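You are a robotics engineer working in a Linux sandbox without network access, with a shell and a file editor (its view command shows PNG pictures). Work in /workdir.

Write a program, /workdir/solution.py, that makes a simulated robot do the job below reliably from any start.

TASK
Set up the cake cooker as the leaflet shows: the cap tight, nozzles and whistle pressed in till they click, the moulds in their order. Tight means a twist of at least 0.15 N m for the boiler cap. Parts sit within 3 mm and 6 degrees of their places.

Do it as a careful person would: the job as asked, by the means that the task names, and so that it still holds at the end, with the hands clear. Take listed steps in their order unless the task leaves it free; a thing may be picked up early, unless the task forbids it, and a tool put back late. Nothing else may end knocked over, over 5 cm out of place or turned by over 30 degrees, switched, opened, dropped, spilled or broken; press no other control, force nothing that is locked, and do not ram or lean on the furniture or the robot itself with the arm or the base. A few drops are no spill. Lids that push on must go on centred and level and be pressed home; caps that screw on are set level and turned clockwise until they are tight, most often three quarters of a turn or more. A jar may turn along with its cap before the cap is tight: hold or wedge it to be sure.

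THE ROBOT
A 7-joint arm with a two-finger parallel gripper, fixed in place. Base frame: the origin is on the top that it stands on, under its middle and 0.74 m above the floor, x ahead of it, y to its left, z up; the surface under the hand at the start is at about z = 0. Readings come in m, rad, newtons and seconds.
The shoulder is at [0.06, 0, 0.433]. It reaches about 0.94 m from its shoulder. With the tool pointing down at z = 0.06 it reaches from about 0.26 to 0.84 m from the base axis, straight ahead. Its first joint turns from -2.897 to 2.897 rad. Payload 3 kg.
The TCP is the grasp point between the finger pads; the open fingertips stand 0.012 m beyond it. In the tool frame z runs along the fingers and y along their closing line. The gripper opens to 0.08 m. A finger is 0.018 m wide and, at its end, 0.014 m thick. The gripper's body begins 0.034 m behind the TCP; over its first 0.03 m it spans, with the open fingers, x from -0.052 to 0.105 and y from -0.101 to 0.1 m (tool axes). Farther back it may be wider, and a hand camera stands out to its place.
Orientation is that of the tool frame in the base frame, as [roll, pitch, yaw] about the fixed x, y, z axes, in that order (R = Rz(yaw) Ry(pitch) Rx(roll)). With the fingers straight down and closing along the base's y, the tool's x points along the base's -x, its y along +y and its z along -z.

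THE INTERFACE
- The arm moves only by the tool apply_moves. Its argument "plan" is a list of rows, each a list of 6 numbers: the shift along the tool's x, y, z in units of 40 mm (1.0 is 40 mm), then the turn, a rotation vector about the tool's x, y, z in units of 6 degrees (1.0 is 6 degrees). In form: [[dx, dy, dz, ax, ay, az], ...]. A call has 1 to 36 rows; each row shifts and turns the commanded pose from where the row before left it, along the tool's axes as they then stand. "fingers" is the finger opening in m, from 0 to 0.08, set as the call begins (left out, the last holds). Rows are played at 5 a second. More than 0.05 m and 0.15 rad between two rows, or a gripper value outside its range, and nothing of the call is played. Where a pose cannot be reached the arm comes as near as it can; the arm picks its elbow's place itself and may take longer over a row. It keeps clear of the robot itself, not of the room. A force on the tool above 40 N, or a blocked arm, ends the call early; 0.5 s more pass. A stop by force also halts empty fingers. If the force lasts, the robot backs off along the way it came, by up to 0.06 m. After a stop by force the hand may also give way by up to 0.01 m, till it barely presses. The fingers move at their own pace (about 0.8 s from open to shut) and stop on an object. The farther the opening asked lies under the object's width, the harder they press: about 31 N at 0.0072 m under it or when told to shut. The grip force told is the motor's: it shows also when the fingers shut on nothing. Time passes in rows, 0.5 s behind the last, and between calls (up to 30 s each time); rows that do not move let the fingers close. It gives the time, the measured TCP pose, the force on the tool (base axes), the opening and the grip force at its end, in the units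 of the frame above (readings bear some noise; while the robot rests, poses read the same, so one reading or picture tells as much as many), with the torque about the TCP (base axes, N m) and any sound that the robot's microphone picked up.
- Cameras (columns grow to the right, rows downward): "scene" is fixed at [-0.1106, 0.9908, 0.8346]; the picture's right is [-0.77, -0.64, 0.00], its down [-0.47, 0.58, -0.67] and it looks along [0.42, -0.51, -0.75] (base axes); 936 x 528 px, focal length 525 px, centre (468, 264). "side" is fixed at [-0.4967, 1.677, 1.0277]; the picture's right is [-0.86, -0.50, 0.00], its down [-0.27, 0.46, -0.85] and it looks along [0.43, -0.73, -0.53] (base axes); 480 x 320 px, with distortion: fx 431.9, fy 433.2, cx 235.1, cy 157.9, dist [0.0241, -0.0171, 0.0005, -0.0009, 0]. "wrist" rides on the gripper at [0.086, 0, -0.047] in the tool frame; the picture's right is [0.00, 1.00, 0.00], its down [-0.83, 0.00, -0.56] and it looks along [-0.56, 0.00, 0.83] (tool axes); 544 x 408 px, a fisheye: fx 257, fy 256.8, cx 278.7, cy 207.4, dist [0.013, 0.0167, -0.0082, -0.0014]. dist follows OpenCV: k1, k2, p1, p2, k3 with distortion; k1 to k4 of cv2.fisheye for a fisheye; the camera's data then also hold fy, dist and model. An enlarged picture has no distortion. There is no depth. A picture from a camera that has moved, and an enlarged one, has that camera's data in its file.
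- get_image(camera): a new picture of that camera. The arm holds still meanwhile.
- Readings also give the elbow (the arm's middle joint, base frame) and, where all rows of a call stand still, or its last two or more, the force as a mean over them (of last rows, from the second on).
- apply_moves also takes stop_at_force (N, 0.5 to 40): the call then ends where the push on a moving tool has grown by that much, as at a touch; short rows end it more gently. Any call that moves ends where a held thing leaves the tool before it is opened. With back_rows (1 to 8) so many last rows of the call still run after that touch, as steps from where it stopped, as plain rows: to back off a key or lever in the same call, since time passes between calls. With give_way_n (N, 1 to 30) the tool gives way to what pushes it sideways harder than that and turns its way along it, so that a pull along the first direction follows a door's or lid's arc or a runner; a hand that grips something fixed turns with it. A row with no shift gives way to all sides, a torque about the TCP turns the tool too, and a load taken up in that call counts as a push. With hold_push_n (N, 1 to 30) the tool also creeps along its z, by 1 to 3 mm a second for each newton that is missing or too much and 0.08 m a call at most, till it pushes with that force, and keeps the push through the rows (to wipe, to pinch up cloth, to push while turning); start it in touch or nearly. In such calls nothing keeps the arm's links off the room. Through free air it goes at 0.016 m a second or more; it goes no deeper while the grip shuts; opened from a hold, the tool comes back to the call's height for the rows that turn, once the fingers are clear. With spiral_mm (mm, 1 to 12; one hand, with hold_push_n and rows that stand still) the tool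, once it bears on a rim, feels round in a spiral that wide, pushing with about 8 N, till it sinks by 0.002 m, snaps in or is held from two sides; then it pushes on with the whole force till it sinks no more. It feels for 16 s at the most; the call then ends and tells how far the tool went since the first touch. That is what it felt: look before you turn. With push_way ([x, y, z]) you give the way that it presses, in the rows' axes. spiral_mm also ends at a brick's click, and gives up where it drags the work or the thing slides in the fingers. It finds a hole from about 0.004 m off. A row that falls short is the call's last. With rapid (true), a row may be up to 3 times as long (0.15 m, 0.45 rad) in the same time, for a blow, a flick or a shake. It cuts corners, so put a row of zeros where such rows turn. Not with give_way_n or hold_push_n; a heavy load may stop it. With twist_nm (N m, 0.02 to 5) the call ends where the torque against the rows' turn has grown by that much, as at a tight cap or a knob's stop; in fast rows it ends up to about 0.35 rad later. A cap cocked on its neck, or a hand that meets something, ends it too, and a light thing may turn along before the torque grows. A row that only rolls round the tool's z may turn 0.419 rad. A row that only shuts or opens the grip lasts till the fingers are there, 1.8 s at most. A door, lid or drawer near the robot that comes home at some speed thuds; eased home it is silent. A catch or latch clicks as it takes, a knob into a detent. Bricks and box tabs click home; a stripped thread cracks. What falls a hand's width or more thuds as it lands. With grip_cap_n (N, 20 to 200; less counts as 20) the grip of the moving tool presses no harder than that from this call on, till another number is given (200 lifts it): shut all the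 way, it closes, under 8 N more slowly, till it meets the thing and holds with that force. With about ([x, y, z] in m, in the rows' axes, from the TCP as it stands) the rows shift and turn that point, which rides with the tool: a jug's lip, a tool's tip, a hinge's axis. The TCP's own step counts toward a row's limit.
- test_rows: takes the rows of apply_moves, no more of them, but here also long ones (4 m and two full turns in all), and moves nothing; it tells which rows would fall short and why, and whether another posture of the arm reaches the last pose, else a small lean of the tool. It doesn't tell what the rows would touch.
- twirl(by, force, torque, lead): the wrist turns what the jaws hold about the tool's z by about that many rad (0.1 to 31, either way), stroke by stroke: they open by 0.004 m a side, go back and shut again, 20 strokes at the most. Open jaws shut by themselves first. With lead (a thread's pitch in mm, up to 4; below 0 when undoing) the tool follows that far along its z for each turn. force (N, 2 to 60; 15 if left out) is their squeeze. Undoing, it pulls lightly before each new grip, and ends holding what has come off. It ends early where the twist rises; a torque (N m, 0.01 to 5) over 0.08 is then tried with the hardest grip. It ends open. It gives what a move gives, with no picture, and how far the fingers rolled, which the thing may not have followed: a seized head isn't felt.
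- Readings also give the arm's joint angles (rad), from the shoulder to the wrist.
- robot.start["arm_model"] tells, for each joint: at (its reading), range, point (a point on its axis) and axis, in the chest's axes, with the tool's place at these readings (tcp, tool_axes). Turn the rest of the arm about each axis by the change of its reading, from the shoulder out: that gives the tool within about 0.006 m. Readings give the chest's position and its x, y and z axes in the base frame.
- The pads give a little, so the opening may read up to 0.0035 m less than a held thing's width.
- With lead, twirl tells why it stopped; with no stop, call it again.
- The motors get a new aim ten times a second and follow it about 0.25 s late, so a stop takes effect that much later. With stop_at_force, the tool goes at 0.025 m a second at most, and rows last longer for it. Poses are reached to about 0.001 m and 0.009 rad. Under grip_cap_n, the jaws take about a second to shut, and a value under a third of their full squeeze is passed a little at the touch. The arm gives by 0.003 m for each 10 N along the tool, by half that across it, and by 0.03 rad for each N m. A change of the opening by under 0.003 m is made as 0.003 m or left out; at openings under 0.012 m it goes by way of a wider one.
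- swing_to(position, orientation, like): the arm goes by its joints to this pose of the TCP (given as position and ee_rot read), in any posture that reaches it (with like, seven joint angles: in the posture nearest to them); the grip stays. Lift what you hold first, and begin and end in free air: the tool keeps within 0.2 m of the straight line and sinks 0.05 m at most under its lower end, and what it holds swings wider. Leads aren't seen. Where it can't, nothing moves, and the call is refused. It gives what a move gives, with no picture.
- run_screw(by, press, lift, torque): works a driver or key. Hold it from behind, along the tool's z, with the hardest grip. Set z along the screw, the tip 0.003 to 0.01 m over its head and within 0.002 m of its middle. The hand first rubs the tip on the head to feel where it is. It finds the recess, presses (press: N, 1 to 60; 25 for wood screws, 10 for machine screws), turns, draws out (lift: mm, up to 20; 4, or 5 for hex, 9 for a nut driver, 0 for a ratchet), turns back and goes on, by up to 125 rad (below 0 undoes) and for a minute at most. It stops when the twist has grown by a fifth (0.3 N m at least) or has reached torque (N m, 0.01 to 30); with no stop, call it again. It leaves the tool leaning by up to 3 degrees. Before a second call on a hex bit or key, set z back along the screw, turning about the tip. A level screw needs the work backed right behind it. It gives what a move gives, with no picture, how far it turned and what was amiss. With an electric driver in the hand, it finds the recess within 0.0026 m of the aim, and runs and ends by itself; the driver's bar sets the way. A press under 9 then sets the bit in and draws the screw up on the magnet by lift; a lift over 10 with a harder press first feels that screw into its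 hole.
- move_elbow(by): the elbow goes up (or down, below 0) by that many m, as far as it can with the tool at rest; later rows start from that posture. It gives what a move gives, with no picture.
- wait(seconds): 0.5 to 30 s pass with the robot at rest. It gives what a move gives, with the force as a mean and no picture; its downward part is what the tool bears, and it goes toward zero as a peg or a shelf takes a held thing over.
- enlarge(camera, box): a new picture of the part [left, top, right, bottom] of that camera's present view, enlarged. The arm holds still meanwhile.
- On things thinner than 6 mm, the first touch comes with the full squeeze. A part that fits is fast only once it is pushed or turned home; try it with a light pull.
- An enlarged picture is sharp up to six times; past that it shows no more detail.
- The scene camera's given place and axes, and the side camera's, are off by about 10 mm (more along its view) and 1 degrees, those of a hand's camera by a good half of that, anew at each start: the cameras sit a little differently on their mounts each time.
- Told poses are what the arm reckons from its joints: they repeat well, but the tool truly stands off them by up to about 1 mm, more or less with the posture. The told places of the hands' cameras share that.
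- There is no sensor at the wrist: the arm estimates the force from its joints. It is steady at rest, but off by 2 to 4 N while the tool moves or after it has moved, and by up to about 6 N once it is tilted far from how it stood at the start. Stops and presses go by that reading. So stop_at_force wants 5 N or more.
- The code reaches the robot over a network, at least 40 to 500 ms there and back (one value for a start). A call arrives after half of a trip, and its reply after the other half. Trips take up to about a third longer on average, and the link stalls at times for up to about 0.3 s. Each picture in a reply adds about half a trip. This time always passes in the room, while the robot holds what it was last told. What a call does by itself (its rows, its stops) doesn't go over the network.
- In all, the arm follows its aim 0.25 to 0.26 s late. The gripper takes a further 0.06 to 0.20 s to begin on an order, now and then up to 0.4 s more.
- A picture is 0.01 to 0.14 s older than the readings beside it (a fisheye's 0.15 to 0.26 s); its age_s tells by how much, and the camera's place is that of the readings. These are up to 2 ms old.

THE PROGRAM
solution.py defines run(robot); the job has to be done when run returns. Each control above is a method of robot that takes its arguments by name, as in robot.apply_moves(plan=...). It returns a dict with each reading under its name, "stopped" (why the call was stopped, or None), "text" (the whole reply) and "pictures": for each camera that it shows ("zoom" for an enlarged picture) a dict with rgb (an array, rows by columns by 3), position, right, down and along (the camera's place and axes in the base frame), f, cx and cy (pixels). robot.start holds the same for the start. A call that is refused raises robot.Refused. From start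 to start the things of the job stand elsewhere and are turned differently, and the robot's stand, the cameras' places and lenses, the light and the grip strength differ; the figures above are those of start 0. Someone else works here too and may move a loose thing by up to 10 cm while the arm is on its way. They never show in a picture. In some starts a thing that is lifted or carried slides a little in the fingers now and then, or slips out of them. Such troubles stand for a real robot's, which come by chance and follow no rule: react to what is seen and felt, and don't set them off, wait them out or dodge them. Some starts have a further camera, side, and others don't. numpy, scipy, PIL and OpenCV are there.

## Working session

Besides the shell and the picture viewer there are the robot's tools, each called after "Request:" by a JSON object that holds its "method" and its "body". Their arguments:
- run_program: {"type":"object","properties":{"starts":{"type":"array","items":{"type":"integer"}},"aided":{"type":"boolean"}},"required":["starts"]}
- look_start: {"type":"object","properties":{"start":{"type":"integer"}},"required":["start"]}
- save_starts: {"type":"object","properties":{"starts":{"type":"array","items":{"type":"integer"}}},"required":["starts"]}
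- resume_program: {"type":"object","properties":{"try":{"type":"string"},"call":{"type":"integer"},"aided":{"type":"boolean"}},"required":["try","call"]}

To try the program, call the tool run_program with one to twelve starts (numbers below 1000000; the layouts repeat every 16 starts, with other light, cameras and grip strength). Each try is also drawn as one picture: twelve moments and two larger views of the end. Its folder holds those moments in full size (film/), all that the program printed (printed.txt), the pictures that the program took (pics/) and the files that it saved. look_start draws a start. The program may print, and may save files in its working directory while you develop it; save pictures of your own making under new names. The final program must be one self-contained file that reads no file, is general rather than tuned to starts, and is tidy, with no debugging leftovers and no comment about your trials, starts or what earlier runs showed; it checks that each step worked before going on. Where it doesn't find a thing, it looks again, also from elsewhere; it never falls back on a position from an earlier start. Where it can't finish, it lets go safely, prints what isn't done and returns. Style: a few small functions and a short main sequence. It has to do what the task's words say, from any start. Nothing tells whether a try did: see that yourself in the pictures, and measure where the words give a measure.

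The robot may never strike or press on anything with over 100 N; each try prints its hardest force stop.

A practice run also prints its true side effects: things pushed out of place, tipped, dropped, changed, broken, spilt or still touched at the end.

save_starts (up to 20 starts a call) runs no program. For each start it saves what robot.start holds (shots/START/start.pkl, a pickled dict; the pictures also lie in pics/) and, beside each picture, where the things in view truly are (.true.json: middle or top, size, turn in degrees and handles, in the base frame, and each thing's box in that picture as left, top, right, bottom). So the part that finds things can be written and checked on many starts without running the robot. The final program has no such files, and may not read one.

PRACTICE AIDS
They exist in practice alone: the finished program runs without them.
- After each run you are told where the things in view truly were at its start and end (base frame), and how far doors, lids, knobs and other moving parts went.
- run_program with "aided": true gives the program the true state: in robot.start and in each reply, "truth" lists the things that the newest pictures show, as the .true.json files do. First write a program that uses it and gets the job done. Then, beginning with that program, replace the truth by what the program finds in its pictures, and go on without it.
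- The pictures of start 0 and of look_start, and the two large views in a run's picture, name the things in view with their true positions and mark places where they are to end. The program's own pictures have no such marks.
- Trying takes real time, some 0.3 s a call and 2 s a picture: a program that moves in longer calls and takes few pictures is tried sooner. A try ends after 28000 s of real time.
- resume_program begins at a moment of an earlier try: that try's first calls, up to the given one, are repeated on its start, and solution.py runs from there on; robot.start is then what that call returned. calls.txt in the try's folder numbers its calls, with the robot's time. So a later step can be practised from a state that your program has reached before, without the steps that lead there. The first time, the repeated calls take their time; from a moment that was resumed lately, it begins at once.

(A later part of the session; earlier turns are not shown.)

View /workdir/dev/m.png

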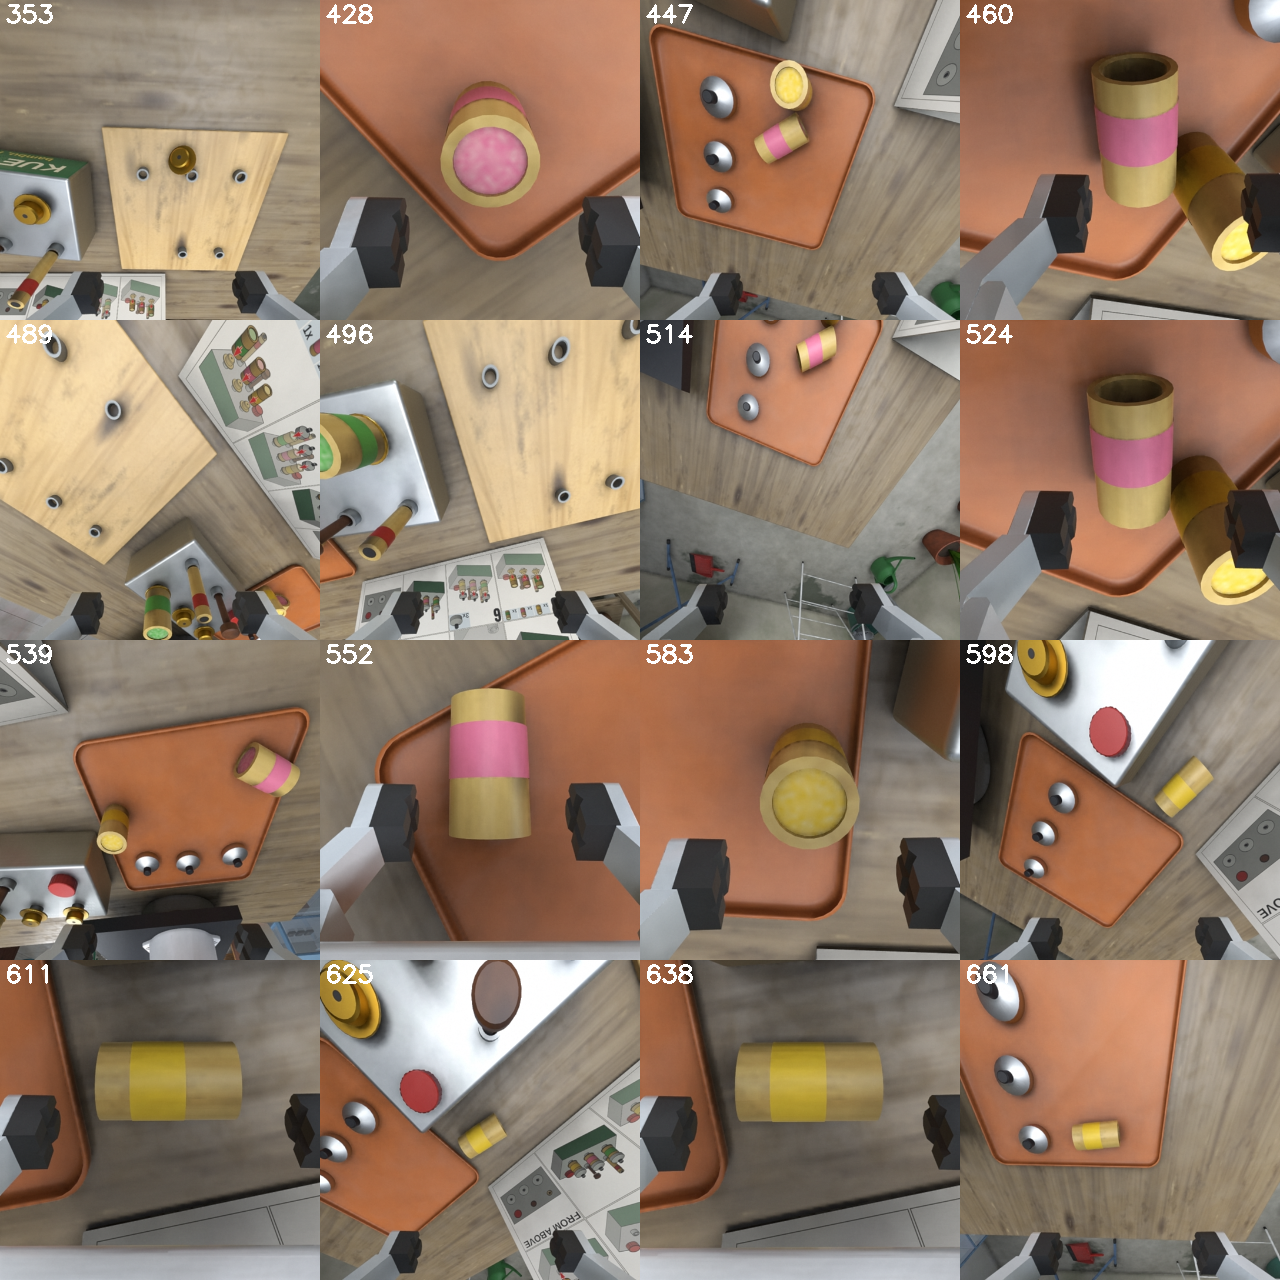

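Request:
{"method": "run_program", "body": {"starts": [312,313,314,315,316,317,318,319]}}

```text
start 312: the program ran to its end; ended at 1106 s after 671 calls; force stops 0; side effects: none; picture: runs/036_start312/film.png
truly, at the start (base frame, m): cake boiler middle [0.274, 0.265, 0.05], turned -169.0 degrees; green bamboo mould middle [0.38, -0.03, 0.038], turned -90.0 degrees; mould lid middle [0.25, 0.05, 0.023], turned -90.0 degrees; pink bamboo mould middle [0.38, -0.11, 0.038], turned -90.0 degrees; mould lid middle [0.25, -0.03, 0.023], turned -90.0 degrees; yellow bamboo mould middle [0.404, 0.063, 0.038], turned -147.0 degrees; mould lid middle [0.25, -0.11, 0.023], turned -90.0 degrees; cake pusher middle [0.311, 0.53, 0.051], turned -165.0 degrees; steam nozzle middle [0.122, 0.582, 0.015], turned -7.0 degrees; steam nozzle middle [0.197, 0.651, 0.024], turned 158.0 degrees; steam nozzle middle [0.124, 0.647, 0.015], turned -17.0 degrees; boiler cap middle [0.274, 0.467, 0.018], turned 158.0 degrees; bamboo whistle middle [0.381, 0.617, 0.059], turned -90.0 degrees; cake cooker leaflet middle [0.57, 0.26, 0.133], turned -90.0 degrees; mould tray middle [0.31, -0.03, 0.007], turned -90.0 degrees
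truly, at the end (base frame, m): cake boiler middle [0.274, 0.265, 0.05], turned -169.0 degrees; green bamboo mould middle [0.341, 0.31, 0.136], turned -40.0 degrees; mould lid middle [0.341, 0.311, 0.177], turned -100.0 degrees; pink bamboo mould middle [0.267, 0.297, 0.136], turned 32.0 degrees; mould lid middle [0.267, 0.296, 0.177], turned -9.0 degrees; yellow bamboo mould middle [0.194, 0.283, 0.136], turned -89.0 degrees; mould lid middle [0.194, 0.282, 0.177], turned 11.0 degrees; cake pusher middle [0.288, 0.221, 0.127], turned 174.0 degrees; steam nozzle middle [0.341, 0.311, 0.102], turned -17.0 degrees; steam nozzle middle [0.267, 0.296, 0.102], turned 1.0 degrees; steam nozzle middle [0.194, 0.282, 0.102], turned 146.0 degrees; boiler cap middle [0.204, 0.206, 0.096], turned 27.0 degrees; bamboo whistle middle [0.366, 0.236, 0.135], turned 161.0 degrees; cake cooker leaflet middle [0.57, 0.26, 0.133], turned -90.0 degrees; nozzle board middle [0.296, 0.538, 0.013], turned -90.0 degrees; mould tray middle [0.31, -0.03, 0.007], turned -90.0 degrees
The cake cooker is set up.

start 313: the program ran to its end; ended at 815 s after 531 calls; force stops 0; side effects: none; picture: runs/036_start313/film.png
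truly, at the start (base frame, m): cake boiler middle [0.277, 0.335, 0.05], turned 10.0 degrees; green bamboo mould middle [0.38, 0.02, 0.038], turned -90.0 degrees; mould lid middle [0.25, 0.1, 0.023], turned -90.0 degrees; pink bamboo mould middle [0.38, -0.06, 0.038], turned -90.0 degrees; mould lid middle [0.25, 0.02, 0.023], turned -90.0 degrees; yellow bamboo mould middle [0.365, 0.186, 0.034], turned -20.0 degrees; mould lid middle [0.25, -0.06, 0.023], turned -90.0 degrees; cake pusher middle [0.503, 0.64, 0.01], turned -98.0 degrees; steam nozzle middle [0.246, 0.736, 0.024], turned 136.0 degrees; steam nozzle middle [0.233, 0.569, 0.024], turned -170.0 degrees; steam nozzle middle [0.156, 0.75, 0.015], turned 179.0 degrees; boiler cap middle [0.418, 0.505, 0.018], turned 6.0 degrees; bamboo whistle middle [0.395, 0.68, 0.059], turned -90.0 degrees; cake cooker leaflet middle [0.57, 0.31, 0.133], turned -90.0 degrees; mould tray middle [0.31, 0.02, 0.007], turned -90.0 degrees
truly, at the end (base frame, m): cake boiler middle [0.277, 0.334, 0.05], turned 10.0 degrees; green bamboo mould middle [0.21, 0.29, 0.136], turned -40.0 degrees; mould lid middle [0.21, 0.29, 0.177], turned -38.0 degrees; pink bamboo mould middle [0.283, 0.304, 0.136], turned -49.0 degrees; mould lid middle [0.283, 0.304, 0.177], turned -38.0 degrees; yellow bamboo mould middle [0.357, 0.317, 0.136], turned -9.0 degrees; mould lid middle [0.357, 0.316, 0.177], turned -19.0 degrees; cake pusher middle [0.264, 0.379, 0.127], turned 130.0 degrees; steam nozzle middle [0.282, 0.303, 0.102], turned -104.0 degrees; steam nozzle middle [0.208, 0.29, 0.102], turned 173.0 degrees; steam nozzle middle [0.356, 0.316, 0.102], turned -41.0 degrees; boiler cap middle [0.348, 0.392, 0.096], turned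 -9.0 degrees; bamboo whistle middle [0.185, 0.365, 0.135], turned 160.0 degrees; cake cooker leaflet middle [0.57, 0.31, 0.133], turned -90.0 degrees; nozzle board middle [0.31, 0.6, 0.013], turned -90.0 degrees
The cake cooker is set up.

start 314: the program ran to its end; ended at 805 s after 516 calls; force stops 0; side effects: none; picture: runs/036_start314/film.png
truly, at the start (base frame, m): cake boiler middle [0.317, 0.211, 0.05], turned -90.0 degrees; green bamboo mould middle [0.38, -0.08, 0.038], turned -90.0 degrees; mould lid middle [0.25, 0.0, 0.023], turned -90.0 degrees; pink bamboo mould middle [0.38, -0.16, 0.038], turned -90.0 degrees; mould lid middle [0.25, -0.08, 0.023], turned -90.0 degrees; yellow bamboo mould middle [0.353, 0.013, 0.038], turned 5.0 degrees; mould lid middle [0.25, -0.16, 0.023], turned -90.0 degrees; cake pusher middle [0.436, 0.565, 0.051], turned -68.0 degrees; steam nozzle middle [0.133, 0.54, 0.015], turned -60.0 degrees; steam nozzle middle [0.248, 0.384, 0.024], turned 177.0 degrees; steam nozzle middle [0.179, 0.383, 0.024], turned 64.0 degrees; boiler cap middle [0.411, 0.374, 0.018], turned 149.0 degrees; bamboo whistle middle [0.395, 0.58, 0.059], turned -90.0 degrees; cake cooker leaflet middle [0.584, 0.217, 0.133], turned -91.0 degrees; mould tray middle [0.31, -0.08, 0.007], turned -90.0 degrees
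truly, at the end (base frame, m): cake boiler middle [0.317, 0.211, 0.05], turned -90.0 degrees; green bamboo mould middle [0.285, 0.286, 0.136], turned -1.0 degrees; mould lid middle [0.284, 0.286, 0.177], turned -69.0 degrees; pink bamboo mould middle [0.286, 0.211, 0.136], turned -20.0 degrees; mould lid middle [0.286, 0.21, 0.177], turned -10.0 degrees; yellow bamboo mould middle [0.285, 0.136, 0.136], turned 85.0 degrees; mould lid middle [0.284, 0.136, 0.177], turned -10.0 degrees; cake pusher middle [0.363, 0.216, 0.127], turned -96.0 degrees; steam nozzle middle [0.284, 0.136, 0.102], turned -111.0 degrees; steam nozzle middle [0.285, 0.286, 0.102], turned 165.0 degrees; steam nozzle middle [0.285, 0.211, 0.102], turned 25.0 degrees; boiler cap middle [0.36, 0.13, 0.096], turned 130.0 degrees; bamboo whistle middle [0.363, 0.295, 0.135], turned -130.0 degrees; cake cooker leaflet middle [0.584, 0.217, 0.133], turned -91.0 degrees; nozzle board middle [0.31, 0.5, 0.013], turned -90.0 degrees; mould tray middle [0.31, -0.08, 0.007], turned -90.0 degrees
The cake cooker is set up.

start 315: the program ran to its end; ended at 791 s after 538 calls; force stops 0; side effects: none; picture: runs/036_start315/film.png
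truly, at the start (base frame, m): cake boiler middle [0.27, 0.31, 0.05], turned -90.0 degrees; green bamboo mould middle [0.38, 0.02, 0.038], turned -90.0 degrees; mould lid middle [0.25, 0.1, 0.023], turned -90.0 degrees; pink bamboo mould middle [0.38, -0.06, 0.038], turned -90.0 degrees; mould lid middle [0.25, 0.02, 0.023], turned -90.0 degrees; yellow bamboo mould middle [0.394, 0.355, 0.034], turned -113.0 degrees; mould lid middle [0.25, -0.06, 0.023], turned -90.0 degrees; cake pusher middle [0.326, 0.545, 0.051], turned 162.0 degrees; steam nozzle middle [0.167, 0.733, 0.024], turned 107.0 degrees; steam nozzle middle [0.251, 0.686, 0.024], turned 8.0 degrees; steam nozzle middle [0.177, 0.489, 0.024], turned 90.0 degrees; boiler cap middle [0.428, 0.261, 0.009], turned -78.0 degrees; bamboo whistle middle [0.389, 0.675, 0.059], turned -91.0 degrees; cake cooker leaflet middle [0.575, 0.298, 0.133], turned -90.0 degrees; nozzle board middle [0.304, 0.596, 0.013], turned -91.0 degrees; mould tray middle [0.31, 0.02, 0.007], turned -90.0 degrees
truly, at the end (base frame, m): cake boiler middle [0.27, 0.31, 0.05], turned -90.0 degrees; green bamboo mould middle [0.238, 0.386, 0.136], turned -11.0 degrees; mould lid middle [0.238, 0.385, 0.177], turned 7.0 degrees; pink bamboo mould middle [0.238, 0.31, 0.136], turned -9.0 degrees; mould lid middle [0.238, 0.31, 0.177], turned -39.0 degrees; yellow bamboo mould middle [0.238, 0.234, 0.136], turned -100.0 degrees; mould lid middle [0.238, 0.236, 0.177], turned -15.0 degrees; cake pusher middle [0.316, 0.314, 0.127], turned 142.0 degrees; steam nozzle middle [0.238, 0.235, 0.102], turned -24.0 degrees; steam nozzle middle [0.238, 0.31, 0.102], turned -44.0 degrees; steam nozzle middle [0.238, 0.385, 0.102], turned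 70.0 degrees; boiler cap middle [0.314, 0.23, 0.096], turned -17.0 degrees; bamboo whistle middle [0.316, 0.395, 0.135], turned -180.0 degrees; cake cooker leaflet middle [0.575, 0.298, 0.133], turned -90.0 degrees; nozzle board middle [0.304, 0.596, 0.013], turned -91.0 degrees; mould tray middle [0.31, 0.02, 0.007], turned -90.0 degrees
The cake cooker is set up.

start 316: the program ran to its end; ended at 819 s after 540 calls; force stops 0; side effects: none; picture: runs/036_start316/film.png
truly, at the start (base frame, m): cake boiler middle [0.349, -0.058, 0.05], turned -66.0 degrees; green bamboo mould middle [0.212, -0.325, 0.038], turned -135.0 degrees; mould lid middle [0.177, -0.177, 0.023], turned -135.0 degrees; pink bamboo mould middle [0.156, -0.382, 0.038], turned -135.0 degrees; mould lid middle [0.12, -0.233, 0.023], turned -135.0 degrees; yellow bamboo mould middle [0.261, -0.22, 0.038], turned -146.0 degrees; mould lid middle [0.064, -0.29, 0.023], turned -135.0 degrees; cake pusher middle [0.638, 0.018, 0.051], turned -125.0 degrees; steam nozzle middle [0.491, 0.298, 0.015], turned 33.0 degrees; steam nozzle middle [0.553, 0.225, 0.024], turned 20.0 degrees; steam nozzle middle [0.411, 0.158, 0.024], turned 167.0 degrees; boiler cap middle [0.489, 0.095, 0.018], turned -94.0 degrees; bamboo whistle middle [0.689, 0.131, 0.059], turned -135.0 degrees; cake cooker leaflet middle [0.551, -0.254, 0.133], turned -135.0 degrees; mould tray middle [0.163, -0.276, 0.007], turned -135.0 degrees
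truly, at the end (base frame, m): cake boiler middle [0.349, -0.058, 0.05], turned -66.0 degrees; green bamboo mould middle [0.288, -0.003, 0.136], turned -53.0 degrees; mould lid middle [0.289, -0.003, 0.177], turned -75.0 degrees; pink bamboo mould middle [0.32, -0.071, 0.136], turned -123.0 degrees; mould lid middle [0.319, -0.071, 0.177], turned -74.0 degrees; yellow bamboo mould middle [0.351, -0.14, 0.136], turned -134.0 degrees; mould lid middle [0.35, -0.14, 0.177], turned -105.0 degrees; cake pusher middle [0.388, -0.034, 0.127], turned -132.0 degrees; steam nozzle middle [0.351, -0.14, 0.102], turned -4.0 degrees; steam nozzle middle [0.319, -0.072, 0.102], turned -103.0 degrees; steam nozzle middle [0.288, -0.003, 0.102], turned 167.0 degrees; boiler cap middle [0.422, -0.113, 0.096], turned -123.0 degrees; bamboo whistle middle [0.355, 0.038, 0.135], turned -144.0 degrees; cake cooker leaflet middle [0.551, -0.254, 0.133], turned -135.0 degrees; nozzle board middle [0.573, 0.134, 0.013], turned -135.0 degrees
The cake cooker is set up.

start 317: the program ran to its end; ended at 765 s after 534 calls; force stops 0; side effects: none; picture: runs/036_start317/film.png
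truly, at the start (base frame, m): cake boiler middle [0.27, 0.31, 0.05], turned -90.0 degrees; green bamboo mould middle [0.38, 0.02, 0.038], turned -90.0 degrees; mould lid middle [0.25, 0.1, 0.023], turned -90.0 degrees; pink bamboo mould middle [0.38, -0.06, 0.038], turned -90.0 degrees; mould lid middle [0.25, 0.02, 0.023], turned -90.0 degrees; yellow bamboo mould middle [0.373, 0.111, 0.038], turned -70.0 degrees; mould lid middle [0.25, -0.06, 0.023], turned -90.0 degrees; cake pusher middle [0.304, 0.674, 0.051], turned -36.0 degrees; steam nozzle middle [0.229, 0.716, 0.024], turned 19.0 degrees; steam nozzle middle [0.174, 0.626, 0.024], turned -110.0 degrees; steam nozzle middle [0.172, 0.517, 0.024], turned 27.0 degrees; boiler cap middle [0.392, 0.379, 0.009], turned -104.0 degrees; bamboo whistle middle [0.379, 0.672, 0.059], turned -95.0 degrees; mould tray middle [0.31, 0.02, 0.007], turned -90.0 degrees; cake cooker leaflet middle [0.573, 0.39, 0.133], turned -88.0 degrees
truly, at the end (base frame, m): cake boiler middle [0.27, 0.31, 0.05], turned -90.0 degrees; green bamboo mould middle [0.239, 0.385, 0.136], turned -12.0 degrees; mould lid middle [0.239, 0.385, 0.177], turned 10.0 degrees; pink bamboo mould middle [0.238, 0.311, 0.136], turned -19.0 degrees; mould lid middle [0.238, 0.31, 0.177], turned -9.0 degrees; yellow bamboo mould middle [0.238, 0.235, 0.136], turned -89.0 degrees; mould lid middle [0.239, 0.235, 0.177], turned -7.0 degrees; cake pusher middle [0.316, 0.315, 0.127], turned -68.0 degrees; steam nozzle middle [0.238, 0.235, 0.102], turned -119.0 degrees; steam nozzle middle [0.238, 0.31, 0.102], turned -170.0 degrees; steam nozzle middle [0.238, 0.385, 0.102], turned 89.0 degrees; boiler cap middle [0.314, 0.23, 0.096], turned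 -126.0 degrees; bamboo whistle middle [0.316, 0.395, 0.135], turned 166.0 degrees; cake cooker leaflet middle [0.573, 0.39, 0.133], turned -88.0 degrees; nozzle board middle [0.287, 0.6, 0.013], turned -95.0 degrees; mould tray middle [0.31, 0.02, 0.007], turned -90.0 degrees
The cake cooker is set up.

start 318: the program ran to its end; ended at 780 s after 551 calls; force stops 0; side effects: none; picture: runs/036_start318/film.png
truly, at the start (base frame, m): cake boiler middle [0.32, 0.209, 0.05], turned -73.0 degrees; green bamboo mould middle [0.38, -0.08, 0.038], turned -90.0 degrees; mould lid middle [0.25, 0.0, 0.023], turned -90.0 degrees; pink bamboo mould middle [0.38, -0.16, 0.038], turned -90.0 degrees; mould lid middle [0.25, -0.08, 0.023], turned -90.0 degrees; yellow bamboo mould middle [0.366, 0.001, 0.038], turned 40.0 degrees; mould lid middle [0.25, -0.16, 0.023], turned -90.0 degrees; cake pusher middle [0.45, 0.451, 0.051], turned 161.0 degrees; steam nozzle middle [0.152, 0.607, 0.015], turned 119.0 degrees; steam nozzle middle [0.194, 0.486, 0.024], turned 87.0 degrees; steam nozzle middle [0.21, 0.389, 0.024], turned -14.0 degrees; boiler cap middle [0.35, 0.428, 0.018], turned -74.0 degrees; bamboo whistle middle [0.395, 0.58, 0.059], turned -90.0 degrees; nozzle board middle [0.31, 0.5, 0.013], turned -90.0 degrees
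truly, at the end (base frame, m): cake boiler middle [0.32, 0.208, 0.05], turned -73.0 degrees; green bamboo mould middle [0.268, 0.271, 0.136], turned -41.0 degrees; mould lid middle [0.269, 0.271, 0.177], turned 20.0 degrees; pink bamboo mould middle [0.29, 0.199, 0.136], turned -19.0 degrees; mould lid middle [0.29, 0.199, 0.177], turned -10.0 degrees; yellow bamboo mould middle [0.311, 0.127, 0.136], turned 59.0 degrees; mould lid middle [0.311, 0.126, 0.177], turned -19.0 degrees; cake pusher middle [0.362, 0.227, 0.127], turned 109.0 degrees; steam nozzle middle [0.311, 0.127, 0.102], turned 26.0 degrees; steam nozzle middle [0.289, 0.199, 0.102], turned 67.0 degrees; steam nozzle middle [0.268, 0.271, 0.102], turned 37.0 degrees; boiler cap middle [0.385, 0.144, 0.096], turned -117.0 degrees; bamboo whistle middle [0.34, 0.303, 0.135], turned -88.0 degrees; cake cooker leaflet middle [0.581, 0.228, 0.133], turned -90.0 degrees; nozzle board middle [0.31, 0.5, 0.013], turned -90.0 degrees; mould tray middle [0.31, -0.08, 0.007], turned -90.0 degrees
The cake cooker is set up.

start 319: the program ran to its end; ended at 842 s after 516 calls; force stops 0; side effects: none; picture: runs/036_start319/film.png
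truly, at the start (base frame, m): cake boiler middle [0.288, 0.319, 0.05], turned -88.0 degrees; green bamboo mould middle [0.38, 0.02, 0.038], turned -90.0 degrees; mould lid middle [0.25, 0.1, 0.023], turned -90.0 degrees; pink bamboo mould middle [0.38, -0.06, 0.038], turned -90.0 degrees; mould lid middle [0.25, 0.02, 0.023], turned -90.0 degrees; yellow bamboo mould middle [0.417, 0.201, 0.034], turned -6.0 degrees; mould lid middle [0.25, -0.06, 0.023], turned -90.0 degrees; cake pusher middle [0.411, 0.575, 0.051], turned 163.0 degrees; steam nozzle middle [0.235, 0.646, 0.024], turned 116.0 degrees; steam nozzle middle [0.128, 0.676, 0.015], turned 99.0 degrees; steam nozzle middle [0.194, 0.555, 0.024], turned -132.0 degrees; boiler cap middle [0.397, 0.499, 0.018], turned -113.0 degrees; bamboo whistle middle [0.395, 0.68, 0.059], turned -90.0 degrees; cake cooker leaflet middle [0.572, 0.313, 0.133], turned -90.0 degrees; mould tray middle [0.31, 0.02, 0.007], turned -90.0 degrees
truly, at the end (base frame, m): cake boiler middle [0.287, 0.318, 0.05], turned -88.0 degrees; green bamboo mould middle [0.253, 0.392, 0.136], turned -8.0 degrees; mould lid middle [0.252, 0.392, 0.177], turned 9.0 degrees; pink bamboo mould middle [0.256, 0.318, 0.136], turned -29.0 degrees; mould lid middle [0.256, 0.318, 0.177], turned -40.0 degrees; yellow bamboo mould middle [0.258, 0.243, 0.136], turned 38.0 degrees; mould lid middle [0.257, 0.242, 0.177], turned -20.0 degrees; cake pusher middle [0.333, 0.324, 0.127], turned 155.0 degrees; steam nozzle middle [0.255, 0.317, 0.102], turned 59.0 degrees; steam nozzle middle [0.257, 0.243, 0.102], turned 48.0 degrees; steam nozzle middle [0.253, 0.392, 0.102], turned -163.0 degrees; boiler cap middle [0.333, 0.24, 0.096],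 turned -163.0 degrees; bamboo whistle middle [0.33, 0.405, 0.135], turned -178.0 degrees; cake cooker leaflet middle [0.572, 0.313, 0.133], turned -90.0 degrees; nozzle board middle [0.31, 0.6, 0.013], turned -90.0 degrees; mould tray middle [0.31, 0.02, 0.007], turned -90.0 degrees
The cake cooker is set up.
```

```bash
cd /workdir && md5sum solution.py dev/final_0935.py && wc -l solution.py && ls runs | tail -20 && cat dev/trace.py && for d in runs/035_start* runs/036_start*; do echo "$d calls=$(wc -l < $d/calls.txt) pics=$(ls $d/pics/*.png | wc -l)"; cat $d/printed.txt | tail -5; done
```

```text
3d47b96f7a48b6e3eb4068f641e0c96b  solution.py
3d47b96f7a48b6e3eb4068f641e0c96b  dev/final_0935.py
1727 solution.py
034_start247
034_start248
034_start249
034_start252
035_start304
035_start305
035_start306
035_start307
035_start308
035_start309
035_start310
035_start311
036_start312
036_start313
036_start314
036_start315
036_start316
036_start317
036_start318
036_start319
# lists the pictures of a final-build try: call number, time, camera place
import glob,json,sys,numpy as np
for d in sys.argv[1:]:
    C=[l.split() for l in open(f'/workdir/runs/{d}/calls.txt') if l.split()[3]=='enlarge']
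    print('==',d)
    out=[]
    for c,g in zip(C,sorted(glob.glob(f'/workdir/runs/{d}/pics/*_zoom.json'))):
        j=json.load(open(g)); p=np.array(j['position'])
        out.append(f"{c[0]}/p{g.split('/')[-1][:3]}@{float(c[1]):.0f}s({p[0]:.2f},{p[1]:.2f},{p[2]:.2f})")
    print(' '.join(out[15:]))
runs/035_start304 calls=509 pics=93
The cake cooker is set up.
runs/035_start305 calls=545 pics=93
The cake cooker is set up.
runs/035_start306 calls=554 pics=102
The cake cooker is set up.
runs/035_start307 calls=631 pics=109
The cake cooker is set up.
runs/035_start308 calls=522 pics=98
The cake cooker is set up.
runs/035_start309 calls=486 pics=93
The cake cooker is set up.
runs/035_start310 calls=753 pics=127
The cake cooker is set up.
runs/035_start311 calls=544 pics=99
The cake cooker is set up.
runs/036_start312 calls=671 pics=115
The cake cooker is set up.
runs/036_start313 calls=531 pics=97
The cake cooker is set up.
runs/036_start314 calls=516 pics=93
The cake cooker is set up.
runs/036_start315 calls=538 pics=98
The cake cooker is set up.
runs/036_start316 calls=540 pics=93
The cake cooker is set up.
runs/036_start317 calls=534 pics=97
The cake cooker is set up.
runs/036_start318 calls=551 pics=101
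The cake cooker is set up.
runs/036_start319 calls=516 pics=93
The cake cooker is set up.
```

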